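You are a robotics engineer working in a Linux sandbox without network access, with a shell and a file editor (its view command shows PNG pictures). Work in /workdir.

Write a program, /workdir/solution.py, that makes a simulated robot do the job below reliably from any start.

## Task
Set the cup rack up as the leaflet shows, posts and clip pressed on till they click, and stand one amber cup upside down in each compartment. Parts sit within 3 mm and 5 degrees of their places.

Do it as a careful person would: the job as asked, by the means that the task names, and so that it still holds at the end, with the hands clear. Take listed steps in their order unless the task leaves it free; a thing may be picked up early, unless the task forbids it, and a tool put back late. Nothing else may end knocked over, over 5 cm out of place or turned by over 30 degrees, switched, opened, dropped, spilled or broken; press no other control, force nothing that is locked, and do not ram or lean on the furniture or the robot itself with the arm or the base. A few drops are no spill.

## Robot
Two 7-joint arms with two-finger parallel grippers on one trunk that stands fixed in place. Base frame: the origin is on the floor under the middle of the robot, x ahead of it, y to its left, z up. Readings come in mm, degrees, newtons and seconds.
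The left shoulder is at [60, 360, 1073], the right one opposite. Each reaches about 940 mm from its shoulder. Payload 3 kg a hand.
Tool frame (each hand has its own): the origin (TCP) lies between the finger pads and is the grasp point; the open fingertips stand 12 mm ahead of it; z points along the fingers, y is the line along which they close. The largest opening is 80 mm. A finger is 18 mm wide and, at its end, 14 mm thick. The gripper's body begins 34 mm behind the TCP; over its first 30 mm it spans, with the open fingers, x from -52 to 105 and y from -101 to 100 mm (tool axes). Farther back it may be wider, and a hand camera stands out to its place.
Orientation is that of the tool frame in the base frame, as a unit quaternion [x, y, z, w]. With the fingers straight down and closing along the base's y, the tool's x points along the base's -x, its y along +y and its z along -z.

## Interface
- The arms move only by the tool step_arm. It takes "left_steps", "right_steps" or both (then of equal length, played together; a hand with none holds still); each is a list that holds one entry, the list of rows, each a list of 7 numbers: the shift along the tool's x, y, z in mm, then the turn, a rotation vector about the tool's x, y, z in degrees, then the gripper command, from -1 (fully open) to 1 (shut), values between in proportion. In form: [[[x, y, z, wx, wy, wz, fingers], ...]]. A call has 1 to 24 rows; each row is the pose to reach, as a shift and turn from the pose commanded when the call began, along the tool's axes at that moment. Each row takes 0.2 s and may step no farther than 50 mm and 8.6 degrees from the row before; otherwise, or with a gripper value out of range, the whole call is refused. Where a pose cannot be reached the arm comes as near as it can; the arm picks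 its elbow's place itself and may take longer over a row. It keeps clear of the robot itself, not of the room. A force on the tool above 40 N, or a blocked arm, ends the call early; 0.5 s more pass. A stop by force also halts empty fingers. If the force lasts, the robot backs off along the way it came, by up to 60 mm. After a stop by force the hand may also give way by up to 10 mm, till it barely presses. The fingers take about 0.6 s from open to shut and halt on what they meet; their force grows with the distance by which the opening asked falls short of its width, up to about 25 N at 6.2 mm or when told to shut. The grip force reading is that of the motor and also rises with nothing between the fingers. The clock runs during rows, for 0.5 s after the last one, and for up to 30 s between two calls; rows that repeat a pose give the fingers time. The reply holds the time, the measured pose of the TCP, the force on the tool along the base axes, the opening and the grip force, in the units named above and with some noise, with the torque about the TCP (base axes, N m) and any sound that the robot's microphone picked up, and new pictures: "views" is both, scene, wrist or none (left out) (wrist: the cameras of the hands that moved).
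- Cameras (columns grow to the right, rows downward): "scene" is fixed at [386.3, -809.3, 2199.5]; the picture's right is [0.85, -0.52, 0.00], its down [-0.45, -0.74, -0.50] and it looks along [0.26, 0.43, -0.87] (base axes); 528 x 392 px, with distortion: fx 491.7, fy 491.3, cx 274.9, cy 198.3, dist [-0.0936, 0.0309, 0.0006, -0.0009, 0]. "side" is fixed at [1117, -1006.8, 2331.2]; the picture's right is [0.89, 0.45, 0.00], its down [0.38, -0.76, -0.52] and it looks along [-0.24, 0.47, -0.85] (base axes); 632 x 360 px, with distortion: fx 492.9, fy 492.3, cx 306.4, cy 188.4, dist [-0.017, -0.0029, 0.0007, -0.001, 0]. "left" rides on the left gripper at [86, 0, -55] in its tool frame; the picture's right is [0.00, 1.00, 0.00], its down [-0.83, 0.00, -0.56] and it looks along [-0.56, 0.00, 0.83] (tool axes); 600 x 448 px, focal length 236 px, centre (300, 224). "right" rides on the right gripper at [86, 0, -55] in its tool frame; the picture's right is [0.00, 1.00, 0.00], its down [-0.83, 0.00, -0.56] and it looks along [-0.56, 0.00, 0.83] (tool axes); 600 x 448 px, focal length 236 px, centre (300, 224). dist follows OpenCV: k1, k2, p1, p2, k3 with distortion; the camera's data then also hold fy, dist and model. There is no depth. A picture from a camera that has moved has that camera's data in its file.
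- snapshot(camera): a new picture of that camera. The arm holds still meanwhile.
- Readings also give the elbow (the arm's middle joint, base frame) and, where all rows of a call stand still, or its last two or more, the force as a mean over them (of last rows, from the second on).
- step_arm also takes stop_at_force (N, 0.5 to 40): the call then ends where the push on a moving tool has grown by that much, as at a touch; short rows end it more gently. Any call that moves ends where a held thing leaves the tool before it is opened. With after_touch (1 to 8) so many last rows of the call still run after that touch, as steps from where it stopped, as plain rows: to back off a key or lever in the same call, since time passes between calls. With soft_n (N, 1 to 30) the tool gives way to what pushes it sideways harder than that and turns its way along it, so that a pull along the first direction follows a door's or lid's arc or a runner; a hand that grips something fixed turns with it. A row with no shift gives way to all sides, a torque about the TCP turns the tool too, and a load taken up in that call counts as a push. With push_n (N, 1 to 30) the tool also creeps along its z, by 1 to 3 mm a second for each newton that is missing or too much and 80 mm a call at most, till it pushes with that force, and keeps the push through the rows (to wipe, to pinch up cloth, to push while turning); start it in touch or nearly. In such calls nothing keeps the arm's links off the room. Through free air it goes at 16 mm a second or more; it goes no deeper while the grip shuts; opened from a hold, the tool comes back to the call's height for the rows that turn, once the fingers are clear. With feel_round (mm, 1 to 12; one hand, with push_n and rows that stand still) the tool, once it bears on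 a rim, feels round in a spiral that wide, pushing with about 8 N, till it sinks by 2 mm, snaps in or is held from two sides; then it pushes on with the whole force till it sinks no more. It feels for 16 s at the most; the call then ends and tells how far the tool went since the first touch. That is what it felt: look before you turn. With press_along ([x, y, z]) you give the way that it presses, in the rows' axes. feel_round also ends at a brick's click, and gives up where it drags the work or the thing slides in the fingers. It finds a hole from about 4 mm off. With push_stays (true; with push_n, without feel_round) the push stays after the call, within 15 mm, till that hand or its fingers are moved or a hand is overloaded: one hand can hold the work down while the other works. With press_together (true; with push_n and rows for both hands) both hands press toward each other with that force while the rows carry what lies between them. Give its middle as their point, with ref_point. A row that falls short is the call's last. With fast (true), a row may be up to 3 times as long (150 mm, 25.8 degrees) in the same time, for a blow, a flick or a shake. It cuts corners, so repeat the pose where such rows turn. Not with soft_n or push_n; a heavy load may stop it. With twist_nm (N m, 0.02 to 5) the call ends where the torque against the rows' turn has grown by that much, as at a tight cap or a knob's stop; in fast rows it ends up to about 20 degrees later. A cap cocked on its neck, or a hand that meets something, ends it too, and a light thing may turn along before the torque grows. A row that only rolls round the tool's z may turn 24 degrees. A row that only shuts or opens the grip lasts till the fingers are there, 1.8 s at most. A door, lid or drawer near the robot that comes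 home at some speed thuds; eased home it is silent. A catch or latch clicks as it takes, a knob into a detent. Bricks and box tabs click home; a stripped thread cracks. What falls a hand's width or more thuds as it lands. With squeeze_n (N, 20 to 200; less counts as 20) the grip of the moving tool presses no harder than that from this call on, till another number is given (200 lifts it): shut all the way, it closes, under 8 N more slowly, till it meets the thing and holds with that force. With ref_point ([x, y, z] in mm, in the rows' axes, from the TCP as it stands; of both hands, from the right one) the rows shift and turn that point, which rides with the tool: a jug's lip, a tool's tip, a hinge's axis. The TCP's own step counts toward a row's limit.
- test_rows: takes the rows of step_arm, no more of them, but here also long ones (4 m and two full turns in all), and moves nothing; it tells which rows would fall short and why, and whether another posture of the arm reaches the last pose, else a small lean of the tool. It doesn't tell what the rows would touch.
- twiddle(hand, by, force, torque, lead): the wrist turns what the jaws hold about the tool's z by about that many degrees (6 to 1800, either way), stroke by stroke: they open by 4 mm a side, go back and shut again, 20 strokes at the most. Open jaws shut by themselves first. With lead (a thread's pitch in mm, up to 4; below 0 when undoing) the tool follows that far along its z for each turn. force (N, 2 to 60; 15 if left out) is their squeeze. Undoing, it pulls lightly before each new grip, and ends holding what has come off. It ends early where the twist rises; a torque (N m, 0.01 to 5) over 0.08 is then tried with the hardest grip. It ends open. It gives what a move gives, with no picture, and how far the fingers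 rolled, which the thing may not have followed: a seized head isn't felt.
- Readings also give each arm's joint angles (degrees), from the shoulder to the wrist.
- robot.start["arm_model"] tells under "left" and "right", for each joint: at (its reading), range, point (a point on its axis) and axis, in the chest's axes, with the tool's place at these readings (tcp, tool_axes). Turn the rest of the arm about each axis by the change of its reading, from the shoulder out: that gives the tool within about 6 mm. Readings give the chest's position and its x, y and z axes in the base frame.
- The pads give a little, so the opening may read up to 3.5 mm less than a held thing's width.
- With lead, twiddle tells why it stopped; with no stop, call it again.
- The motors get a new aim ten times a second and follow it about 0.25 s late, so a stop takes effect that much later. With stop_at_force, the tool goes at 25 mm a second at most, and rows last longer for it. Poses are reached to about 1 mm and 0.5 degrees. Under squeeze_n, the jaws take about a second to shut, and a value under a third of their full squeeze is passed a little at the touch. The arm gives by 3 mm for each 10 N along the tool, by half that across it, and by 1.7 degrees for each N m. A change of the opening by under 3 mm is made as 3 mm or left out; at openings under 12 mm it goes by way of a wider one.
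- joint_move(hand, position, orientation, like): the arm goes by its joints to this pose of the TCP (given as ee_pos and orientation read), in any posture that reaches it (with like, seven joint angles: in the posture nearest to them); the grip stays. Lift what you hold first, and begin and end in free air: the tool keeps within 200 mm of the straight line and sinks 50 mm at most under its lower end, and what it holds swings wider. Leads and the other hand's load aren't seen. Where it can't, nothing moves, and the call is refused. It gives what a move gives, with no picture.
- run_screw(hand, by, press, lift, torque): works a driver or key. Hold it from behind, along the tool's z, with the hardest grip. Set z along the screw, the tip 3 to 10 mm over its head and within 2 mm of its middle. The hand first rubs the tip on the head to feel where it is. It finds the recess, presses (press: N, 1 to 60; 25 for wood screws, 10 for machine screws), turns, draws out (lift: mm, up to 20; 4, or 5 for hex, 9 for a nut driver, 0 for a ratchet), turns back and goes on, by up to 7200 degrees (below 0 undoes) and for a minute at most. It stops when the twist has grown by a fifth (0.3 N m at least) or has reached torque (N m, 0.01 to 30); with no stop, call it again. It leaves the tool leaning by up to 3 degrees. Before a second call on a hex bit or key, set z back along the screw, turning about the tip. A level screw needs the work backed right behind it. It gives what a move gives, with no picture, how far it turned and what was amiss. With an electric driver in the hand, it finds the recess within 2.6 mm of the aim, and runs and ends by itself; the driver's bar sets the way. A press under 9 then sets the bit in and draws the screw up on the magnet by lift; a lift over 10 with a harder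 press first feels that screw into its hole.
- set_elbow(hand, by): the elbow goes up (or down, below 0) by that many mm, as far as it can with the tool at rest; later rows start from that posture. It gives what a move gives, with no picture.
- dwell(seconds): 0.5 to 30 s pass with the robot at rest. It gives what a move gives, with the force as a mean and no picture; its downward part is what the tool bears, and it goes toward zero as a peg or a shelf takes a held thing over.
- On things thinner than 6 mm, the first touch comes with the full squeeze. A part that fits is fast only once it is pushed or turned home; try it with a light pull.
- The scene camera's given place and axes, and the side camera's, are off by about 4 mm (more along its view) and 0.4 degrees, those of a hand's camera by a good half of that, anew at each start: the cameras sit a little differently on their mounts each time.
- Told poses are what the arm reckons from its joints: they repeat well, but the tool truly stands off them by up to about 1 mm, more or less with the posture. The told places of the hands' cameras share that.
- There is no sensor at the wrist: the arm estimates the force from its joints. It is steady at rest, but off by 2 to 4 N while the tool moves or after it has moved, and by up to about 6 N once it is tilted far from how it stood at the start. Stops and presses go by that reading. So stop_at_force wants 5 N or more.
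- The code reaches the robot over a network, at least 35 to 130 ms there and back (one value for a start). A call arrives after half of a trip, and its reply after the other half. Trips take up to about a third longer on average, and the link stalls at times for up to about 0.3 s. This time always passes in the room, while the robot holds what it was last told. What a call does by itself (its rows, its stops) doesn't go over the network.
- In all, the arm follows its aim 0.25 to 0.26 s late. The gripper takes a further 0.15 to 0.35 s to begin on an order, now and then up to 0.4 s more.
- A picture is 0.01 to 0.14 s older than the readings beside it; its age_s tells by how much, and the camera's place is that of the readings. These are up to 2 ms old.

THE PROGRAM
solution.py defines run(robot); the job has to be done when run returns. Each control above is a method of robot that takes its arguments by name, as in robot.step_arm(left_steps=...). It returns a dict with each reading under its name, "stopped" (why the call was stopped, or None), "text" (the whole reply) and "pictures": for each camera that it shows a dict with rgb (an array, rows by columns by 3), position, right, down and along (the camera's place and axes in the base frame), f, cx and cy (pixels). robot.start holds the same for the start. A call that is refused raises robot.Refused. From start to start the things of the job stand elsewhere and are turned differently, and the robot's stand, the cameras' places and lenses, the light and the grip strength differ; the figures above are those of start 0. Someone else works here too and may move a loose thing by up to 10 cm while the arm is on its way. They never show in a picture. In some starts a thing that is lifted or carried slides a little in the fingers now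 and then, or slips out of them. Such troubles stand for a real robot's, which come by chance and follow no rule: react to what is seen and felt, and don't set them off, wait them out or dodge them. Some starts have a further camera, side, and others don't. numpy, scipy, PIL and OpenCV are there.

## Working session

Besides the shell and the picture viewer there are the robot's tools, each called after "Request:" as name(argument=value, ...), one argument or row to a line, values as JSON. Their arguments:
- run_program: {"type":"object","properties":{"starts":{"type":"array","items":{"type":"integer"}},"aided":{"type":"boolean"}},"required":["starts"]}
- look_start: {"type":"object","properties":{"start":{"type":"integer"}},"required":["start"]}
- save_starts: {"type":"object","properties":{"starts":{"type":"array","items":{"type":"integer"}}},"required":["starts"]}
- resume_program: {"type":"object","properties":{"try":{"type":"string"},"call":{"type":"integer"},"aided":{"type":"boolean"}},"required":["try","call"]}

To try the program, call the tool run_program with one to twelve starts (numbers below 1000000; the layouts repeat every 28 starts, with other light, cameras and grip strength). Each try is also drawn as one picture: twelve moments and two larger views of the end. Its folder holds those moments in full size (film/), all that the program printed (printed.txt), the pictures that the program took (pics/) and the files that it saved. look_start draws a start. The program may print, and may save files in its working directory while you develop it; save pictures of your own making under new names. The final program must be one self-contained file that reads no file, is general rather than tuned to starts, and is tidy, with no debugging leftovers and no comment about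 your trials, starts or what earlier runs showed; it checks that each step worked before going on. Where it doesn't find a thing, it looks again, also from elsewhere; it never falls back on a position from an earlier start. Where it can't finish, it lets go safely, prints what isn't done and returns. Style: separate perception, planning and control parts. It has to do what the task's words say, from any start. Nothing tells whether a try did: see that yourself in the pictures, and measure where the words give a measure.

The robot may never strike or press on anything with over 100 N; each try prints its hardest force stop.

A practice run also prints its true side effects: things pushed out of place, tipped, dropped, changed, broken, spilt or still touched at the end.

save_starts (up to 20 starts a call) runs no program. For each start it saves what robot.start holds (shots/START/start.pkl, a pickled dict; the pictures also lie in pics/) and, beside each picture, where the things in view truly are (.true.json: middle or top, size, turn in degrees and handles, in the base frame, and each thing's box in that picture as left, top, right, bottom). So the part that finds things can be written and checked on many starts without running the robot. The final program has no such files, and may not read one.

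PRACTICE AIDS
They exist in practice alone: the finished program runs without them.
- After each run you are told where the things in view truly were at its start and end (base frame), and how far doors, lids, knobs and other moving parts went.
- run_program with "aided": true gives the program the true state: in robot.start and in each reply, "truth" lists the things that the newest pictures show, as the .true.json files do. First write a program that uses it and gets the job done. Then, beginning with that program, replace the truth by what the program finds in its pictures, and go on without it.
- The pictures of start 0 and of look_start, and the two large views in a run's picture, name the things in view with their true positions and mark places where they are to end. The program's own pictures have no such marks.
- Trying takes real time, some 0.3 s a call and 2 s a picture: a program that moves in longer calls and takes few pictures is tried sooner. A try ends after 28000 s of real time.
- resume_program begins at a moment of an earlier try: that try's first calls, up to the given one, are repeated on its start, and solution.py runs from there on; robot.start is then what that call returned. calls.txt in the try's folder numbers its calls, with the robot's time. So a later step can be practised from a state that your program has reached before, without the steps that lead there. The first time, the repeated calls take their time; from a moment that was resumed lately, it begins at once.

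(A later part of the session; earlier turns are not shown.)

```bash
cd /workdir/dev; cat src/90_job.py src/45_tracking.py
```

```text
# ======================================================================================
# The job
# ======================================================================================

RACK_WORKPLACE = (695.0, -122.0)
TRAY_WORK_DEPTH = 720.0
MOST_SETBACKS, MOST_TRIES = 6, 20


class Job:
    """Works through the leaflet, choosing each step from what is known of the table at that time."""

    def __init__(self, robot):
        self.worker = Worker(robot)
        self.world = self.worker.world
        self.tries, self.setbacks = Counter(), Counter()
        self.homes, self.inspected = {}, False

    def worth_trying(self, words):
        return self.tries[words] < MOST_TRIES and self.setbacks[words] < MOST_SETBACKS

    def inspect(self):
        self.worker.inspect()
        self.inspected = not self.world.open_seats()

    def draw_near(self, transfer, goal):
        home = self.world.levelled(transfer.thing)
        if self.worker.holder:
            self.worker.park(self.worker.holder)
        arm = self.worker.take(transfer)
        self.homes.setdefault(transfer.thing, home)
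        self.worker.drag(arm, transfer.thing, goal)

    def slide_back(self, carrier):
        home = pose(self.homes[carrier][:3, 3], self.world.levelled(carrier)[:3, :3])
        transfer = carrier.shape is TRAY and plan_drag(self.world, carrier, home)
        if transfer:
            self.worker.drag(self.worker.take(transfer), carrier, home)
        else:
            self.worker.push(carrier, home[:3, 3])

    def drawing_near(self, carrier):
        """The step, if one is needed, that slides the rack or the tray to where the hands reach all of it."""
        place = self.world.levelled(carrier)
        if carrier.shape is RACK:
            goal = upright(*RACK_WORKPLACE, self.world.level)
        else:
            goal = place @ shift(min(0, TRAY_WORK_DEPTH - place[0, 3]) / place[0, 0])
        distance, angle = apart(place, goal)
        if (distance > 10 or angle > 4) and (transfer := plan_drag(self.world, carrier, goal)):
            yield f"drawing the {carrier.shape.name} near", partial(self.draw_near, transfer, goal)

    def sliding_back(self, carrier):
        if carrier in self.homes and apart(carrier.pose, self.homes[carrier])[0] > 22:
            yield f"sliding the {carrier.shape.name} back", partial(self.slide_back, carrier)

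    def handling(self, arm, due):
        """The steps for a part that is in a hand."""
        worker, world = self.worker, self.world
        part, = world.load(arm)
        seats = [seat for seat in due if seat.shape is part.shape and not world.blocked(seat)]
        for seat in [] if world.rack_overhangs() else seats:
            if (tool := plan_delivery(world, arm.side, part, part.own, world.goal(seat))) is not None:
                yield seat.name, partial(worker.fill, seat, tool)
        yield from self.drawing_near(world.rack)
        useful = useful_grasps(world, part, [world.goal(seat) for seat in seats])
        held = Grasp(inverse(part.own), arm.gap)
        for margin, twice in ((FAIR_MARGIN, False), (LEAST_MARGIN, True)):
            if handover := plan_handover(world, part, arm.side, held, useful, margin, twice):
                yield seats[0].name, partial(worker.hand_over, handover)
        yield "putting the held part down", worker.put_down

    def steps(self):
        """The steps that are due, the most urgent first, as (words, action)."""
        worker, world = self.worker, self.world
        if not world.tray:
            yield "finding the rack and the tray", worker.survey
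            return
        seats = world.open_seats()
        due = [seat for seat in seats if seat.shape is seats[0].shape and self.worth_trying(seat.name)]
        if worker.holder:
            yield from self.handling(worker.holder, due)
            return
        for part in world.parts:
            if part.seat and part.shape in PUSH_FITS and not part.clicked:
                yield f"the click of the {part.seat.name}", partial(worker.press_home, part)
        if due and not world.rack_overhangs():
            yield from self.drawing_near(world.rack)
        yield from (self.drawing_near if due and due[0].shape in DIVIDERS else self.sliding_back)(world.tray)
        if due:
            yield due[0].name, partial(worker.fetch, due)
        if not seats and not self.inspected:
            yield "the last check of the cups", self.inspect
        yield from self.sliding_back(world.rack)

    def attempt(self, words, action):
        self.tries[words] += 1
        try:
            action()
        except Trouble as trouble:
            print(f"{words}: {trouble}")
            self.setbacks[words] += 1
            return False
        return True

    def recover(self, words):
        self.worker.back_off()
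        if self.world.tray:
            self.worker.review(otherwise=self.setbacks[words] in (3, 5))

    def work(self):
        while step := next((step for step in self.steps() if self.worth_trying(step[0])), None):
            if not self.attempt(*step):
                any(self.attempt("looking again", partial(self.recover, step[0])) for _ in SWINGS)
        any(self.attempt("withdrawing the hands", self.worker.withdraw) for _ in range(MOST_SETBACKS))
        left = dict.fromkeys([words for words, _ in self.steps()] + [seat.name for seat in self.world.open_seats()])
        print("Not done: " + "; ".join(left) if left else "The rack is set up and filled.")


def run(robot):
    Job(robot).work()
# ======================================================================================
# Perception: keeping what is known up to date
# ======================================================================================

LEAST_SUPPORT, CLEAR_SUPPORT = 0.17, 0.42


def confirmed(views, shape, place, fit, others, least_colour=0.4):
    """Whether both the edges and the colour of a shape are seen where a fit has put it."""
    share, seen = colour_share(views, shape, place, others)
    return fit.support > LEAST_SUPPORT and seen > 0.1 and share > least_colour


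def sight_carrier(world, views, carrier, least_colour=0.4):
    """Where the views show the rack or the tray, close to its known place; None if it is not there.

    Clear edges make up for the colour that glare takes from it.
    """
    others = world.others(carrier, *world.load(carrier))
    guess = upright(*carrier.pose[:2, 3], world.level, yaw_of(carrier.pose))
    place, fit = fit_pose(views, world.members(carrier), guess, ON_LEVEL, (9, 9, 0, 0, 0, 3), others)
    if fit.support > CLEAR_SUPPORT:
        least_colour /= 2
    return place if confirmed(views, carrier.shape, place, fit, world.others(carrier), least_colour) else None


def fits_better_elsewhere(world, views, carrier):
    """Whether a carrier has been shifted, so that only some of its long edges and its mesh fit where it was."""
    members, others = world.members(carrier), world.others(carrier, *world.load(carrier))
    maps = [(view, evidence(view, carrier.shape.colour, world.level)) for view in views]
    xs, ys = carrier.pose[:2, 3:] + np.arange(-108, 109, 4)
    poses = np.array(list(product(xs, ys, [world.level], [yaw_of(carrier.pose)])))
    guess = upright(*poses[np.argmax(rim_scores(maps, carrier.shape, poses, 10))])
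    if apart(guess, carrier.pose)[0] < 7:
        return False
    place, there = fit_level(views, members, guess, others)
    here = fit_pose(views, members, carrier.pose, ON_LEVEL, None, others)[1]
    return apart(place, carrier.pose)[0] > 7 and there.support > here.support


def track_carrier(world, views, carrier):
    place = sight_carrier(world, views, carrier)
    if place is None:
        return False
    carrier.put(place)
    return not fits_better_elsewhere(world, views, carrier)


def find_carrier(world, views, carrier):
    """Looks for the rack or the tray all over the work area."""
    others = world.others(carrier, *world.load(carrier))
    place, fit = find_level_thing(views, world.members(carrier), world.level, others, carrier.pose)
    found = confirmed(views, carrier.shape, place, fit, others + placed_at(place, world.members(carrier)[1:]))
    if found:
        carrier.put(place)
    return found


def track_together(world, main, second, carrier):
    """Tracks a carrier in the main view, and moves the second view so that the two agree on it."""
    first, again = (sight_carrier(world, [view], carrier, 0.1) for view in (main, second))
    if first is None or again is None or apart(first, again)[0] > 7:
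        return False
    carrier.put(first)
    second.displace(first @ inverse(again))
    return not fits_better_elsewhere(world, [main, second], carrier)


def align_views(world, views, near):
    """Moves the views so that they agree on the rack or the tray, whichever is nearer to a point."""
    carrier = min((world.rack, world.tray), key=lambda thing: np.linalg.norm(thing.middle - near))
    for view in views:
        seen = sight_carrier(world, [view], carrier, 0.1)
        if seen is not None and apart(seen, carrier.pose)[0] < 7:
            view.displace(carrier.pose @ inverse(seen))


def likeliest(results):
    """The best (pose, fit) of some (likelihood, pose, fit)."""
    return max(results, key=lambda result: result[0] * result[2].support)[1:]


def refit_lengthwise(views, shape, place, fit, others):
    """A divider's long edges fit as well where it is shifted along itself, so such shifts are tried, too."""
    results = [(1.0, place, fit)]
    for guess in (place @ shift(y=y) for y in range(-80, 81, 20)):
        found = fit_pose(views, alone(shape), guess, (1, 8, 8, 5, 0.5, 0.5), (0, 11, 16, 9, 0, 0), others)
        results.append((0.82 * min(1, found[1].edges / max(fit.edges, 1)), *found))
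    return likeliest(results)


def track_part(world, views, part, searches, pivot=None, lengthwise=False):
    """Updates a part's pose by the best of some searches (likelihood, spread, spans). Returns whether it is seen."""
    others = world.others(part)
    place, fit = likeliest([(likelihood, *fit_pose(views, alone(part.shape), part.pose, spread, spans, others, pivot))
                            for likelihood, spread, spans in searches])
    if lengthwise:
        place, fit = refit_lengthwise(views, part.shape, place, fit, others)
    seen = confirmed(views, part.shape, place, fit, others)
    if seen:
        part.put(place, part.carrier, part.seat)
    return seen


def track_resting(world, views, part):
    """A part at rest can have been shifted on the level."""
    spread, pivot = (2, 2, 0.5, 0.05, 0.05, 1), upright(*part.middle, yaw_of(part.pose))
    searches = [(1.0, spread, (5, 5, 0, 0, 0, 0)), (0.85, spread, (10, 14, 0, 0, 0, 0))]
    return track_part(world, views, part, searches, pivot)


def track_seated(world, views, part):
    return track_part(world, views, part, [(1.0, (3, 3, 1, 0.05, 0.05, 0.5), (5, 5, 0, 0, 0, 0)),
                                           (0.8, (3, 3, 3, 2, 2, 2), (8, 12, 10, 0, 0, 0))])


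def track_held(world, views, part):
    """Between the pads, a part can slide along them and turn about their closing line."""
    slid, turned = (1.5, 0.8, 4, 0.1, 0.05, 0.1), (4, 1, 4, 1, 5, 1)
    searches = [(1.0, slid, (3, 1.5, 3, 0, 0, 0)), (0.95, slid, (14, 0, 14, 0, 0, 0)),
                (0.8 if part.shape.glossy else 0.92, turned, (3, 1.5, 3, 0, 4, 0)),
                (0.8, turned, (14, 0, 14, 0, 14, 0))]
    seen = track_part(world, views, part, searches, part.carrier.pose, lengthwise=part.shape in DIVIDERS)
    return seen and clearance(part.shape.solids, inverse(part.own)[None, :3, 3]) < 12


def track_passed(world, views, part):
    """A part that was picked up as it lay may also be the other way round."""
    others = world.others(part)
    place, fit = fit_free(views, part.shape, part.pose, others)
    seen = confirmed(views, part.shape, place, fit, others)
    if seen:
        part.put(nearest_like(part.shape, place, part.pose), part.carrier)
    return seen


def track_before_taking(world, views, thing):
    """Updates a thing and what carries it. Returns whether it is still there."""
    if thing.shape in (RACK, TRAY):
        return track_carrier(world, views, thing)
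    if thing.carrier and (place := sight_carrier(world, views, thing.carrier)) is not None:
        thing.carrier.put(place)
    return track_resting(world, views, thing)


def forget_missing(world, views):
    """Drops the loose parts whose places the views show well, but without them."""
    for part in list(world.parts):
        close = min(np.linalg.norm(view.eye - part.pose[:3, 3]) for view in views) < 430
        if close and not part.seat and colour_share(views, part.shape, part.pose, world.others(part))[1] > 0.4:
            if not track_resting(world, views, part):
                world.parts.remove(part)


def find_standing_parts(world, views, shape):
    """Adds the parts of a shape that stand in the views and are not known yet. The tray's colour passes for a cup's."""
    if shape is CUP:
        for place in find_standing_cups(views, world.level, world.others()):
            if world.carrier_under(place[:3, 3]) is not world.tray:
                world.add(CUP, place)
        return
    for own in world.free_stands(shape):
        part = Thing(shape, own, world.tray)
        if track_resting(world, views, part):
            world.add(shape, part.pose)
```

Request:
run_program(
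  starts=[114,115,116,117,118,119,120,121,122,123,124,125],
)

```text
start 114: the program ran to its end; ended at 1333 s after 551 calls; force stops 0; side effects: none; picture: runs/030_start114/film.png
truly, at the start (base frame, mm): cup rack middle [766.0, -137.0, 771.0], turned -87.0 degrees; long divider middle [744.0, 197.0, 770.0], turned -88.0 degrees; long divider middle [792.0, 198.0, 770.0], turned -88.0 degrees; short divider middle [839.0, 200.0, 770.0], turned -88.0 degrees; short divider middle [887.0, 201.0, 770.0], turned -88.0 degrees; amber cup middle [855.0, -336.0, 796.0], turned -90.0 degrees; amber cup middle [855.0, -420.0, 796.0], turned -90.0 degrees; amber cup middle [855.0, -504.0, 796.0], turned -90.0 degrees; amber cup middle [775.0, -336.0, 796.0], turned -90.0 degrees; amber cup middle [775.0, -420.0, 796.0], turned -90.0 degrees; amber cup middle [775.0, -504.0, 796.0], turned -90.0 degrees; amber cup middle [695.0, -336.0, 796.0], turned -90.0 degrees; amber cup middle [695.0, -420.0, 796.0], turned -90.0 degrees; amber cup middle [695.0, -504.0, 796.0], turned -90.0 degrees; stacking post middle [678.0, 307.0, 778.0], turned -88.0 degrees; stacking post middle [680.0, 257.0, 778.0], turned -88.0 degrees
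truly, at the end (base frame, mm): cup rack middle [764.0, -120.0, 771.0], turned -90.0 degrees; long divider middle [800.0, -121.0, 768.0], turned -90.0 degrees; long divider middle [727.0, -120.0, 768.0], turned -90.0 degrees; short divider middle [764.0, -164.0, 768.0], turned 180.0 degrees; short divider middle [764.0, -78.0, 768.0], turned 0.0 degrees; amber cup middle [691.0, -34.0, 792.0], turned -60.0 degrees; amber cup middle [691.0, -119.0, 792.0], turned -45.0 degrees; amber cup middle [691.0, -206.0, 792.0], turned -60.0 degrees; amber cup middle [837.0, -34.0, 792.0], turned -91.0 degrees; amber cup middle [838.0, -206.0, 792.0], turned -26.0 degrees; amber cup middle [763.0, -207.0, 792.0], turned -106.0 degrees; amber cup middle [838.0, -121.0, 792.0], turned -15.0 degrees; amber cup middle [764.0, -34.0, 792.0], turned -65.0 degrees; amber cup middle [765.0, -120.0, 792.0], turned -46.0 degrees; stacking post middle [659.0, -245.0, 821.0], turned -137.0 degrees; stacking post middle [659.0, 5.0, 821.0], turned -87.0 degrees
far long divider: the load slipped in the left hand
far long divider: the long divider is not where it was
far long divider: the long divider does not go in
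far long divider: the fingers met something on their way to the other hand
near long divider: the long divider is not seen in the hand
middle left cup: the load slipped in the right hand
The rack is set up and filled.

start 115: the program ran to its end; ended at 688 s after 335 calls; force stops 0; side effects: none; picture: runs/030_start115/film.png
truly, at the start (base frame, mm): cup rack middle [797.0, -124.0, 771.0], turned -95.0 degrees; long divider middle [729.0, 200.0, 770.0], turned -87.0 degrees; long divider middle [777.0, 202.0, 770.0], turned -87.0 degrees; short divider middle [825.0, 204.0, 770.0], turned -87.0 degrees; short divider middle [873.0, 206.0, 770.0], turned -87.0 degrees; amber cup middle [852.0, -331.0, 796.0], turned -89.0 degrees; amber cup middle [854.0, -415.0, 796.0], turned -89.0 degrees; amber cup middle [856.0, -499.0, 796.0], turned -89.0 degrees; amber cup middle [772.0, -332.0, 796.0], turned -89.0 degrees; amber cup middle [774.0, -416.0, 796.0], turned -89.0 degrees; amber cup middle [776.0, -500.0, 796.0], turned -89.0 degrees; amber cup middle [692.0, -334.0, 796.0], turned -89.0 degrees; amber cup middle [694.0, -418.0, 796.0], turned -89.0 degrees; amber cup middle [696.0, -502.0, 796.0], turned -89.0 degrees; stacking post middle [662.0, 309.0, 778.0], turned -87.0 degrees; stacking post middle [665.0, 259.0, 778.0], turned -87.0 degrees
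truly, at the end (base frame, mm): cup rack middle [795.0, -121.0, 771.0], turned -89.0 degrees; long divider middle [759.0, -122.0, 768.0], turned -89.0 degrees; long divider middle [832.0, -121.0, 768.0], turned -89.0 degrees; short divider middle [796.0, -165.0, 768.0], turned -179.0 degrees; short divider middle [795.0, -78.0, 768.0], turned 1.0 degrees; amber cup middle [722.0, -35.0, 792.0], turned -74.0 degrees; amber cup middle [722.0, -121.0, 792.0], turned -58.0 degrees; amber cup middle [722.0, -208.0, 792.0], turned -58.0 degrees; amber cup middle [868.0, -33.0, 792.0], turned -103.0 degrees; amber cup middle [870.0, -207.0, 792.0], turned -58.0 degrees; amber cup middle [797.0, -208.0, 792.0], turned -88.0 degrees; amber cup middle [869.0, -119.0, 792.0], turned -73.0 degrees; amber cup middle [795.0, -35.0, 792.0], turned -28.0 degrees; amber cup middle [796.0, -122.0, 792.0], turned -43.0 degrees; stacking post middle [692.0, -247.0, 821.0], turned -134.0 degrees; stacking post middle [689.0, 3.0, 821.0], turned -75.0 degrees
The rack is set up and filled.

start 116: the program ran to its end; ended at 790 s after 365 calls; force stops 0; side effects: none; picture: runs/030_start116/film.png
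truly, at the start (base frame, mm): cup rack middle [783.0, -132.0, 771.0], turned -86.0 degrees; long divider middle [736.0, 225.0, 770.0], turned -98.0 degrees; long divider middle [784.0, 219.0, 770.0], turned -98.0 degrees; short divider middle [831.0, 212.0, 770.0], turned -98.0 degrees; short divider middle [879.0, 205.0, 770.0], turned -98.0 degrees; amber cup middle [855.0, -336.0, 796.0], turned -90.0 degrees; amber cup middle [855.0, -420.0, 796.0], turned -90.0 degrees; amber cup middle [855.0, -504.0, 796.0], turned -90.0 degrees; amber cup middle [775.0, -336.0, 796.0], turned -90.0 degrees; amber cup middle [775.0, -420.0, 796.0], turned -90.0 degrees; amber cup middle [775.0, -504.0, 796.0], turned -90.0 degrees; amber cup middle [695.0, -336.0, 796.0], turned -90.0 degrees; amber cup middle [695.0, -420.0, 796.0], turned -90.0 degrees; amber cup middle [695.0, -504.0, 796.0], turned -90.0 degrees; stacking post middle [691.0, 345.0, 778.0], turned -98.0 degrees; stacking post middle [684.0, 295.0, 778.0], turned -98.0 degrees
truly, at the end (base frame, mm): cup rack middle [780.0, -125.0, 771.0], turned -90.0 degrees; long divider middle [744.0, -125.0, 768.0], turned -90.0 degrees; long divider middle [817.0, -125.0, 768.0], turned -90.0 degrees; short divider middle [781.0, -168.0, 768.0], turned -180.0 degrees; short divider middle [780.0, -82.0, 768.0], turned -180.0 degrees; amber cup middle [707.0, -39.0, 792.0], turned -60.0 degrees; amber cup middle [708.0, -126.0, 792.0], turned -60.0 degrees; amber cup middle [708.0, -213.0, 792.0], turned -59.0 degrees; amber cup middle [853.0, -38.0, 792.0], turned -89.0 degrees; amber cup middle [855.0, -211.0, 792.0], turned -60.0 degrees; amber cup middle [782.0, -212.0, 792.0], turned -104.0 degrees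; amber cup middle [854.0, -124.0, 792.0], turned -90.0 degrees; amber cup middle [780.0, -39.0, 792.0], turned -30.0 degrees; amber cup middle [781.0, -125.0, 792.0], turned -44.0 degrees; stacking post middle [677.0, -251.0, 821.0], turned -149.0 degrees; stacking post middle [674.0, -1.0, 821.0], turned -165.0 degrees
The rack is set up and filled.

start 117: the program ran to its end; ended at 909 s after 413 calls; force stops 0; side effects: none; picture: runs/030_start117/film.png
truly, at the start (base frame, mm): cup rack middle [773.0, -122.0, 771.0], turned -87.0 degrees; long divider middle [750.0, 193.0, 770.0], turned -91.0 degrees; long divider middle [798.0, 192.0, 770.0], turned -91.0 degrees; short divider middle [846.0, 191.0, 770.0], turned -91.0 degrees; short divider middle [894.0, 189.0, 770.0], turned -91.0 degrees; amber cup middle [870.0, -341.0, 796.0], turned -96.0 degrees; amber cup middle [861.0, -425.0, 796.0], turned -96.0 degrees; amber cup middle [852.0, -508.0, 796.0], turned -96.0 degrees; amber cup middle [791.0, -333.0, 796.0], turned -96.0 degrees; amber cup middle [782.0, -416.0, 796.0], turned -96.0 degrees; amber cup middle [773.0, -500.0, 796.0], turned -96.0 degrees; amber cup middle [711.0, -324.0, 796.0], turned -96.0 degrees; amber cup middle [702.0, -408.0, 796.0], turned -96.0 degrees; amber cup middle [693.0, -491.0, 796.0], turned -96.0 degrees; stacking post middle [691.0, 307.0, 778.0], turned -91.0 degrees; stacking post middle [690.0, 257.0, 778.0], turned -91.0 degrees
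truly, at the end (base frame, mm): cup rack middle [772.0, -123.0, 771.0], turned -91.0 degrees; long divider middle [808.0, -124.0, 768.0], turned -91.0 degrees; long divider middle [736.0, -123.0, 768.0], turned -91.0 degrees; short divider middle [771.0, -167.0, 768.0], turned 179.0 degrees; short divider middle [772.0, -80.0, 768.0], turned -1.0 degrees; amber cup middle [698.0, -209.0, 792.0], turned -83.0 degrees; amber cup middle [700.0, -121.0, 792.0], turned -82.0 degrees; amber cup middle [701.0, -35.0, 792.0], turned -112.0 degrees; amber cup middle [845.0, -125.0, 792.0], turned -98.0 degrees; amber cup middle [843.0, -211.0, 792.0], turned -38.0 degrees; amber cup middle [770.0, -210.0, 792.0], turned -112.0 degrees; amber cup middle [848.0, -37.0, 792.0], turned -97.0 degrees; amber cup middle [774.0, -36.0, 792.0], turned -97.0 degrees; amber cup middle [772.0, -123.0, 792.0], turned -52.0 degrees; stacking post middle [665.0, -246.0, 821.0], turned -136.0 degrees; stacking post middle [670.0, 4.0, 821.0], turned -66.0 degrees
far long divider: the load slipped in the right hand
near left post: the load slipped in the left hand
far middle cup: the load slipped in the right hand
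The rack is set up and filled.

start 118: the program ran to its end; ended at 837 s after 387 calls; force stops 0; side effects: none; picture: runs/030_start118/film.png
truly, at the start (base frame, mm): cup rack middle [775.0, -126.0, 771.0], turned -93.0 degrees; long divider middle [769.0, 185.0, 770.0], turned -88.0 degrees; long divider middle [817.0, 187.0, 770.0], turned -88.0 degrees; short divider middle [865.0, 188.0, 770.0], turned -88.0 degrees; short divider middle [913.0, 190.0, 770.0], turned -88.0 degrees; amber cup middle [855.0, -336.0, 796.0], turned -90.0 degrees; amber cup middle [855.0, -420.0, 796.0], turned -90.0 degrees; amber cup middle [855.0, -504.0, 796.0], turned -90.0 degrees; amber cup middle [775.0, -336.0, 796.0], turned -90.0 degrees; amber cup middle [775.0, -420.0, 796.0], turned -90.0 degrees; amber cup middle [775.0, -504.0, 796.0], turned -90.0 degrees; amber cup middle [695.0, -336.0, 796.0], turned -90.0 degrees; amber cup middle [695.0, -420.0, 796.0], turned -90.0 degrees; amber cup middle [695.0, -504.0, 796.0], turned -90.0 degrees; stacking post middle [703.0, 294.0, 778.0], turned -88.0 degrees; stacking post middle [704.0, 244.0, 778.0], turned -88.0 degrees
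truly, at the end (base frame, mm): cup rack middle [774.0, -123.0, 771.0], turned -90.0 degrees; long divider middle [810.0, -123.0, 768.0], turned -90.0 degrees; long divider middle [737.0, -123.0, 768.0], turned -90.0 degrees; short divider middle [773.0, -167.0, 768.0], turned 180.0 degrees; short divider middle [774.0, -80.0, 768.0], turned 0.0 degrees; amber cup middle [700.0, -36.0, 792.0], turned -60.0 degrees; amber cup middle [701.0, -123.0, 792.0], turned -45.0 degrees; amber cup middle [701.0, -210.0, 792.0], turned -60.0 degrees; amber cup middle [848.0, -37.0, 792.0], turned -90.0 degrees; amber cup middle [847.0, -210.0, 792.0], turned -31.0 degrees; amber cup middle [774.0, -210.0, 792.0], turned -105.0 degrees; amber cup middle [847.0, -124.0, 792.0], turned -90.0 degrees; amber cup middle [775.0, -37.0, 792.0], turned -70.0 degrees; amber cup middle [773.0, -123.0, 792.0], turned -46.0 degrees; stacking post middle [668.0, -248.0, 821.0], turned -135.0 degrees; stacking post middle [669.0, 2.0, 821.0], turned -75.0 degrees
near long divider: the load slipped in the left hand
middle left cup: the load slipped in the right hand
The rack is set up and filled.

start 119: the program ran to its end; ended at 1006 s after 442 calls; force stops 0; side effects: none; picture: runs/030_start119/film.png
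truly, at the start (base frame, mm): cup rack middle [771.0, -128.0, 771.0], turned -93.0 degrees; long divider middle [737.0, 218.0, 770.0], turned -99.0 degrees; long divider middle [785.0, 210.0, 770.0], turned -99.0 degrees; short divider middle [832.0, 203.0, 770.0], turned -99.0 degrees; short divider middle [880.0, 195.0, 770.0], turned -99.0 degrees; amber cup middle [855.0, -336.0, 796.0], turned -90.0 degrees; amber cup middle [855.0, -420.0, 796.0], turned -90.0 degrees; amber cup middle [855.0, -504.0, 796.0], turned -90.0 degrees; amber cup middle [775.0, -336.0, 796.0], turned -90.0 degrees; amber cup middle [775.0, -420.0, 796.0], turned -90.0 degrees; amber cup middle [775.0, -504.0, 796.0], turned -90.0 degrees; amber cup middle [695.0, -336.0, 796.0], turned -90.0 degrees; amber cup middle [695.0, -420.0, 796.0], turned -90.0 degrees; amber cup middle [695.0, -504.0, 796.0], turned -90.0 degrees; stacking post middle [694.0, 338.0, 778.0], turned -99.0 degrees; stacking post middle [686.0, 289.0, 778.0], turned -99.0 degrees
truly, at the end (base frame, mm): cup rack middle [769.0, -125.0, 771.0], turned -90.0 degrees; long divider middle [733.0, -125.0, 768.0], turned -90.0 degrees; long divider middle [806.0, -125.0, 768.0], turned -90.0 degrees; short divider middle [769.0, -168.0, 768.0], turned 179.0 degrees; short divider middle [770.0, -82.0, 768.0], turned 180.0 degrees; amber cup middle [697.0, -38.0, 792.0], turned -61.0 degrees; amber cup middle [698.0, -124.0, 792.0], turned -46.0 degrees; amber cup middle [695.0, -211.0, 792.0], turned -60.0 degrees; amber cup middle [843.0, -39.0, 792.0], turned -91.0 degrees; amber cup middle [770.0, -39.0, 792.0], turned -114.0 degrees; amber cup middle [769.0, -211.0, 792.0], turned -106.0 degrees; amber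 cup middle [843.0, -126.0, 792.0], turned -91.0 degrees; amber cup middle [843.0, -212.0, 792.0], turned -31.0 degrees; amber cup middle [770.0, -125.0, 792.0], turned -46.0 degrees; stacking post middle [663.0, -249.0, 821.0], turned -150.0 degrees; stacking post middle [666.0, 1.0, 821.0], turned -166.0 degrees
near long divider: the load slipped in the left hand
clip: the load slipped in the left hand
far right cup: the load slipped in the right hand
looking again: the load slipped in the right hand
The rack is set up and filled.

start 120: the program ran to its end; ended at 730 s after 338 calls; force stops 0; side effects: none; picture: runs/030_start120/film.png
truly, at the start (base frame, mm): cup rack middle [801.0, -123.0, 771.0], turned -86.0 degrees; long divider middle [743.0, 185.0, 770.0], turned -92.0 degrees; long divider middle [791.0, 184.0, 770.0], turned -92.0 degrees; short divider middle [839.0, 182.0, 770.0], turned -92.0 degrees; short divider middle [887.0, 180.0, 770.0], turned -92.0 degrees; amber cup middle [855.0, -336.0, 796.0], turned -90.0 degrees; amber cup middle [855.0, -420.0, 796.0], turned -90.0 degrees; amber cup middle [855.0, -504.0, 796.0], turned -90.0 degrees; amber cup middle [775.0, -336.0, 796.0], turned -90.0 degrees; amber cup middle [775.0, -420.0, 796.0], turned -90.0 degrees; amber cup middle [775.0, -504.0, 796.0], turned -90.0 degrees; amber cup middle [695.0, -336.0, 796.0], turned -90.0 degrees; amber cup middle [695.0, -420.0, 796.0], turned -90.0 degrees; amber cup middle [695.0, -504.0, 796.0], turned -90.0 degrees; stacking post middle [685.0, 299.0, 778.0], turned -92.0 degrees; stacking post middle [683.0, 249.0, 778.0], turned -92.0 degrees
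truly, at the end (base frame, mm): cup rack middle [801.0, -123.0, 771.0], turned -90.0 degrees; long divider middle [837.0, -123.0, 768.0], turned -90.0 degrees; long divider middle [764.0, -123.0, 768.0], turned -90.0 degrees; short divider middle [801.0, -166.0, 768.0], turned -180.0 degrees; short divider middle [801.0, -80.0, 768.0], turned 0.0 degrees; amber cup middle [726.0, -36.0, 792.0], turned -60.0 degrees; amber cup middle [728.0, -122.0, 792.0], turned -45.0 degrees; amber cup middle [729.0, -209.0, 792.0], turned -60.0 degrees; amber cup middle [874.0, -36.0, 792.0], turned -90.0 degrees; amber cup middle [874.0, -209.0, 792.0], turned -60.0 degrees; amber cup middle [801.0, -209.0, 792.0], turned -105.0 degrees; amber cup middle [873.0, -123.0, 792.0], turned -90.0 degrees; amber cup middle [802.0, -36.0, 792.0], turned -30.0 degrees; amber cup middle [801.0, -123.0, 792.0], turned -45.0 degrees; stacking post middle [696.0, -248.0, 821.0], turned -135.0 degrees; stacking post middle [696.0, 2.0, 821.0], turned -75.0 degrees
The rack is set up and filled.

start 121: the program ran to its end; ended at 731 s after 340 calls; force stops 1, the hardest at 40 N; side effects: none; picture: runs/030_start121/film.png
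truly, at the start (base frame, mm): cup rack middle [813.0, -128.0, 771.0], turned -83.0 degrees; long divider middle [731.0, 194.0, 770.0], turned -80.0 degrees; long divider middle [778.0, 203.0, 770.0], turned -80.0 degrees; short divider middle [826.0, 211.0, 770.0], turned -80.0 degrees; short divider middle [873.0, 219.0, 770.0], turned -80.0 degrees; amber cup middle [855.0, -336.0, 796.0], turned -90.0 degrees; amber cup middle [855.0, -420.0, 796.0], turned -90.0 degrees; amber cup middle [855.0, -504.0, 796.0], turned -90.0 degrees; amber cup middle [775.0, -336.0, 796.0], turned -90.0 degrees; amber cup middle [775.0, -420.0, 796.0], turned -90.0 degrees; amber cup middle [775.0, -504.0, 796.0], turned -90.0 degrees; amber cup middle [695.0, -336.0, 796.0], turned -90.0 degrees; amber cup middle [695.0, -420.0, 796.0], turned -90.0 degrees; amber cup middle [695.0, -504.0, 796.0], turned -90.0 degrees; stacking post middle [651.0, 294.0, 778.0], turned -80.0 degrees; stacking post middle [659.0, 245.0, 778.0], turned -80.0 degrees
truly, at the end (base frame, mm): cup rack middle [812.0, -125.0, 771.0], turned -90.0 degrees; long divider middle [848.0, -125.0, 768.0], turned -90.0 degrees; long divider middle [776.0, -125.0, 768.0], turned -90.0 degrees; short divider middle [811.0, -168.0, 768.0], turned 180.0 degrees; short divider middle [812.0, -82.0, 768.0], turned 0.0 degrees; amber cup middle [739.0, -39.0, 792.0], turned -60.0 degrees; amber cup middle [740.0, -126.0, 792.0], turned -60.0 degrees; amber cup middle [738.0, -212.0, 792.0], turned -60.0 degrees; amber cup middle [886.0, -39.0, 792.0], turned -91.0 degrees; amber cup middle [885.0, -212.0, 792.0], turned -60.0 degrees; amber cup middle [812.0, -212.0, 792.0], turned -105.0 degrees; amber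 cup middle [884.0, -126.0, 792.0], turned -90.0 degrees; amber cup middle [813.0, -38.0, 792.0], turned -30.0 degrees; amber cup middle [811.0, -126.0, 792.0], turned -60.0 degrees; stacking post middle [707.0, -250.0, 821.0], turned -121.0 degrees; stacking post middle [707.0, 0.0, 821.0], turned -75.0 degrees
The rack is set up and filled.

start 122: the program ran to its end; ended at 738 s after 340 calls; force stops 0; side effects: none; picture: runs/030_start122/film.png
truly, at the start (base frame, mm): cup rack middle [792.0, -129.0, 771.0], turned -98.0 degrees; long divider middle [732.0, 181.0, 770.0], turned -89.0 degrees; long divider middle [780.0, 181.0, 770.0], turned -89.0 degrees; short divider middle [828.0, 182.0, 770.0], turned -89.0 degrees; short divider middle [876.0, 183.0, 770.0], turned -89.0 degrees; amber cup middle [857.0, -341.0, 796.0], turned -91.0 degrees; amber cup middle [856.0, -425.0, 796.0], turned -91.0 degrees; amber cup middle [855.0, -509.0, 796.0], turned -91.0 degrees; amber cup middle [777.0, -339.0, 796.0], turned -91.0 degrees; amber cup middle [776.0, -423.0, 796.0], turned -91.0 degrees; amber cup middle [775.0, -507.0, 796.0], turned -91.0 degrees; amber cup middle [697.0, -338.0, 796.0], turned -91.0 degrees; amber cup middle [696.0, -422.0, 796.0], turned -91.0 degrees; amber cup middle [695.0, -506.0, 796.0], turned -91.0 degrees; stacking post middle [669.0, 292.0, 778.0], turned -89.0 degrees; stacking post middle [670.0, 242.0, 778.0], turned -89.0 degrees
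truly, at the end (base frame, mm): cup rack middle [791.0, -123.0, 771.0], turned -90.0 degrees; long divider middle [827.0, -123.0, 768.0], turned -90.0 degrees; long divider middle [755.0, -123.0, 768.0], turned -90.0 degrees; short divider middle [790.0, -166.0, 768.0], turned 180.0 degrees; short divider middle [791.0, -80.0, 768.0], turned 0.0 degrees; amber cup middle [719.0, -36.0, 792.0], turned -61.0 degrees; amber cup middle [718.0, -123.0, 792.0], turned -46.0 degrees; amber cup middle [717.0, -209.0, 792.0], turned -61.0 degrees; amber cup middle [865.0, -36.0, 792.0], turned -91.0 degrees; amber cup middle [864.0, -210.0, 792.0], turned -31.0 degrees; amber cup middle [790.0, -210.0, 792.0], turned -106.0 degrees; amber cup middle [863.0, -123.0, 792.0], turned -91.0 degrees; amber cup middle [792.0, -36.0, 792.0], turned -46.0 degrees; amber cup middle [791.0, -123.0, 792.0], turned -46.0 degrees; stacking post middle [685.0, -247.0, 821.0], turned -135.0 degrees; stacking post middle [686.0, 2.0, 821.0], turned -75.0 degrees
The rack is set up and filled.

start 123: the program ran to its end; ended at 776 s after 359 calls; force stops 0; side effects: none; picture: runs/030_start123/film.png
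truly, at the start (base frame, mm): cup rack middle [795.0, -126.0, 771.0], turned -91.0 degrees; long divider middle [731.0, 215.0, 770.0], turned -83.0 degrees; long divider middle [779.0, 220.0, 770.0], turned -83.0 degrees; short divider middle [827.0, 226.0, 770.0], turned -83.0 degrees; short divider middle [874.0, 231.0, 770.0], turned -83.0 degrees; amber cup middle [855.0, -336.0, 796.0], turned -90.0 degrees; amber cup middle [855.0, -420.0, 796.0], turned -90.0 degrees; amber cup middle [855.0, -504.0, 796.0], turned -90.0 degrees; amber cup middle [775.0, -336.0, 796.0], turned -90.0 degrees; amber cup middle [775.0, -420.0, 796.0], turned -90.0 degrees; amber cup middle [775.0, -504.0, 796.0], turned -90.0 degrees; amber cup middle [695.0, -336.0, 796.0], turned -90.0 degrees; amber cup middle [695.0, -420.0, 796.0], turned -90.0 degrees; amber cup middle [695.0, -504.0, 796.0], turned -90.0 degrees; stacking post middle [657.0, 319.0, 778.0], turned -83.0 degrees; stacking post middle [663.0, 269.0, 778.0], turned -83.0 degrees
truly, at the end (base frame, mm): cup rack middle [793.0, -124.0, 771.0], turned -90.0 degrees; long divider middle [829.0, -124.0, 768.0], turned -90.0 degrees; long divider middle [757.0, -124.0, 768.0], turned -90.0 degrees; short divider middle [793.0, -167.0, 768.0], turned 180.0 degrees; short divider middle [793.0, -81.0, 768.0], turned 0.0 degrees; amber cup middle [720.0, -37.0, 792.0], turned -60.0 degrees; amber cup middle [721.0, -124.0, 792.0], turned -45.0 degrees; amber cup middle [720.0, -209.0, 792.0], turned -60.0 degrees; amber cup middle [867.0, -37.0, 792.0], turned -90.0 degrees; amber cup middle [866.0, -210.0, 792.0], turned -60.0 degrees; amber cup middle [791.0, -210.0, 792.0], turned -105.0 degrees; amber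 cup middle [866.0, -124.0, 792.0], turned -90.0 degrees; amber cup middle [793.0, -37.0, 792.0], turned -30.0 degrees; amber cup middle [793.0, -124.0, 792.0], turned -45.0 degrees; stacking post middle [687.0, -248.0, 821.0], turned -135.0 degrees; stacking post middle [688.0, 2.0, 821.0], turned -90.0 degrees
far right cup: the load slipped in the right hand
The rack is set up and filled.

start 124: the program ran to its end; ended at 825 s after 386 calls; force stops 0; side effects: none; picture: runs/030_start124/film.png
truly, at the start (base frame, mm): cup rack middle [762.0, -115.0, 771.0], turned -87.0 degrees; long divider middle [750.0, 207.0, 770.0], turned -95.0 degrees; long divider middle [798.0, 203.0, 770.0], turned -95.0 degrees; short divider middle [846.0, 198.0, 770.0], turned -95.0 degrees; short divider middle [893.0, 194.0, 770.0], turned -95.0 degrees; amber cup middle [855.0, -336.0, 796.0], turned -90.0 degrees; amber cup middle [855.0, -420.0, 796.0], turned -90.0 degrees; amber cup middle [855.0, -504.0, 796.0], turned -90.0 degrees; amber cup middle [775.0, -336.0, 796.0], turned -90.0 degrees; amber cup middle [775.0, -420.0, 796.0], turned -90.0 degrees; amber cup middle [775.0, -504.0, 796.0], turned -90.0 degrees; amber cup middle [695.0, -336.0, 796.0], turned -90.0 degrees; amber cup middle [695.0, -420.0, 796.0], turned -90.0 degrees; amber cup middle [695.0, -504.0, 796.0], turned -90.0 degrees; stacking post middle [699.0, 325.0, 778.0], turned -95.0 degrees; stacking post middle [694.0, 275.0, 778.0], turned -95.0 degrees
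truly, at the end (base frame, mm): cup rack middle [759.0, -123.0, 771.0], turned -89.0 degrees; long divider middle [723.0, -124.0, 768.0], turned -89.0 degrees; long divider middle [796.0, -123.0, 768.0], turned -89.0 degrees; short divider middle [760.0, -167.0, 768.0], turned -179.0 degrees; short divider middle [759.0, -80.0, 768.0], turned 1.0 degrees; amber cup middle [684.0, -38.0, 792.0], turned -59.0 degrees; amber cup middle [687.0, -124.0, 792.0], turned -59.0 degrees; amber cup middle [687.0, -210.0, 792.0], turned -59.0 degrees; amber cup middle [832.0, -35.0, 792.0], turned -89.0 degrees; amber cup middle [834.0, -209.0, 792.0], turned -59.0 degrees; amber cup middle [761.0, -210.0, 792.0], turned -105.0 degrees; amber cup middle [833.0, -123.0, 792.0], turned -74.0 degrees; amber cup middle [758.0, -36.0, 792.0], turned -68.0 degrees; amber cup middle [760.0, -123.0, 792.0], turned -44.0 degrees; stacking post middle [656.0, -249.0, 821.0], turned -149.0 degrees; stacking post middle [653.0, 1.0, 821.0], turned -165.0 degrees
middle left cup: the load slipped in the right hand
middle left cup: the arms are in each other's way
middle left cup: the arms are in each other's way
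middle left cup: the arms are in each other's way
middle left cup: the arms are in each other's way
The rack is set up and filled.

start 125: the program ran to its end; ended at 736 s after 333 calls; force stops 0; side effects: none; picture: runs/030_start125/film.png
truly, at the start (base frame, mm): cup rack middle [789.0, -124.0, 771.0], turned -98.0 degrees; long divider middle [755.0, 187.0, 770.0], turned -92.0 degrees; long divider middle [803.0, 185.0, 770.0], turned -92.0 degrees; short divider middle [851.0, 184.0, 770.0], turned -92.0 degrees; short divider middle [899.0, 182.0, 770.0], turned -92.0 degrees; amber cup middle [855.0, -336.0, 796.0], turned -90.0 degrees; amber cup middle [855.0, -420.0, 796.0], turned -90.0 degrees; amber cup middle [855.0, -504.0, 796.0], turned -90.0 degrees; amber cup middle [775.0, -336.0, 796.0], turned -90.0 degrees; amber cup middle [775.0, -420.0, 796.0], turned -90.0 degrees; amber cup middle [775.0, -504.0, 796.0], turned -90.0 degrees; amber cup middle [695.0, -336.0, 796.0], turned -90.0 degrees; amber cup middle [695.0, -420.0, 796.0], turned -90.0 degrees; amber cup middle [695.0, -504.0, 796.0], turned -90.0 degrees; stacking post middle [697.0, 301.0, 778.0], turned -92.0 degrees; stacking post middle [695.0, 251.0, 778.0], turned -92.0 degrees
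truly, at the end (base frame, mm): cup rack middle [788.0, -123.0, 771.0], turned -90.0 degrees; long divider middle [824.0, -123.0, 768.0], turned -90.0 degrees; long divider middle [751.0, -124.0, 768.0], turned -90.0 degrees; short divider middle [787.0, -167.0, 768.0], turned -180.0 degrees; short divider middle [787.0, -80.0, 768.0], turned 0.0 degrees; amber cup middle [714.0, -37.0, 792.0], turned -60.0 degrees; amber cup middle [714.0, -124.0, 792.0], turned -45.0 degrees; amber cup middle [715.0, -210.0, 792.0], turned -60.0 degrees; amber cup middle [861.0, -36.0, 792.0], turned -90.0 degrees; amber cup middle [861.0, -209.0, 792.0], turned -60.0 degrees; amber cup middle [787.0, -210.0, 792.0], turned -105.0 degrees; amber cup middle [861.0, -124.0, 792.0], turned -105.0 degrees; amber cup middle [786.0, -37.0, 792.0], turned -30.0 degrees; amber cup middle [788.0, -123.0, 792.0], turned -45.0 degrees; stacking post middle [683.0, -249.0, 821.0], turned -135.0 degrees; stacking post middle [682.0, 1.0, 821.0], turned -75.0 degrees
The rack is set up and filled.
```

```bash
cd /workdir/dev; cat score.py; ls ../runs/030_start114 ../runs/030_start114/film; python3 score.py 030
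```

```text
"""true final offsets in the rack frame, from the last views of a run"""
from lib import *
def tpose(t): return upright(*t['centre'][:2],t['foot_top_z'][0],(t['yaw']+180)%180-90)
NM={'long divider':LONG_DIVIDER,'short divider':SHORT_DIVIDER,'amber cup':CUP,'stacking post':POST}
for d in sorted(glob.glob(f'/workdir/runs/{int(sys.argv[1]):03d}_*'),key=lambda d:int(d.split('start')[1])):
    run=(int(sys.argv[1]),int(d.split('start')[1]));L=logof(run);n=int(re.findall(r'#(\d+) look',L)[-1]);v=rv(run,n);T=v.d['truth'] or [];out=''
    rk=[t for t in T if t['name']=='cup rack']
    if rk:
        R=upright(*tpose(rk[0])[:3,3],float(re.findall(r'ok rack \[.*?\] (\S+)',L)[-1]));e={}
        for t in T:
            if t['name'] in NM: e.setdefault(t['name'][-3:],[]).append(min(np.linalg.norm((R@s.place-tpose(t))[:3,3]) for s in SEATS if s.shape is NM[t['name']]))
        out=' '.join(f'{k}:{len(x)}/{max(x):.1f}' for k,x in e.items())
    print(run[1],out,'snaps',L.count('HEARD snap'),'thuds',L.count('HEARD thud'),'troubles',L.count('TROUBLE'),'Fmax',max(abs(float(x)) for m in re.findall(r' F \[(.*?)\]',L) for x in m.split()))
../runs/030_start114:
calls.txt
film
film.png
pics
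printed.txt
solution.py

../runs/030_start114/film:
00_0s.png
01_48s.png
02_72s.png
03_123s.png
04_196s.png
05_306s.png
06_389s.png
07_573s.png
08_790s.png
09_1036s.png
10_1151s.png
11_1333s.pngTraceback (most recent call last):
  File "/workdir/dev/score.py", line 6, in <module>
    run=(int(sys.argv[1]),int(d.split('start')[1]));L=logof(run);n=int(re.findall(r'#(\d+) look',L)[-1]);v=rv(run,n);T=v.d['truth'] or [];out=''
                                                      ~~~~~^^^^^
  File "/workdir/dev/lib.py", line 95, in logof
    def logof(run): return open(f'{rdir(run)}/log.txt').read()
                           ~~~~^^^^^^^^^^^^^^^^^^^^^^^^
FileNotFoundError: [Errno 2] No such file or directory: '/workdir/runs/030_start114/log.txt'
```

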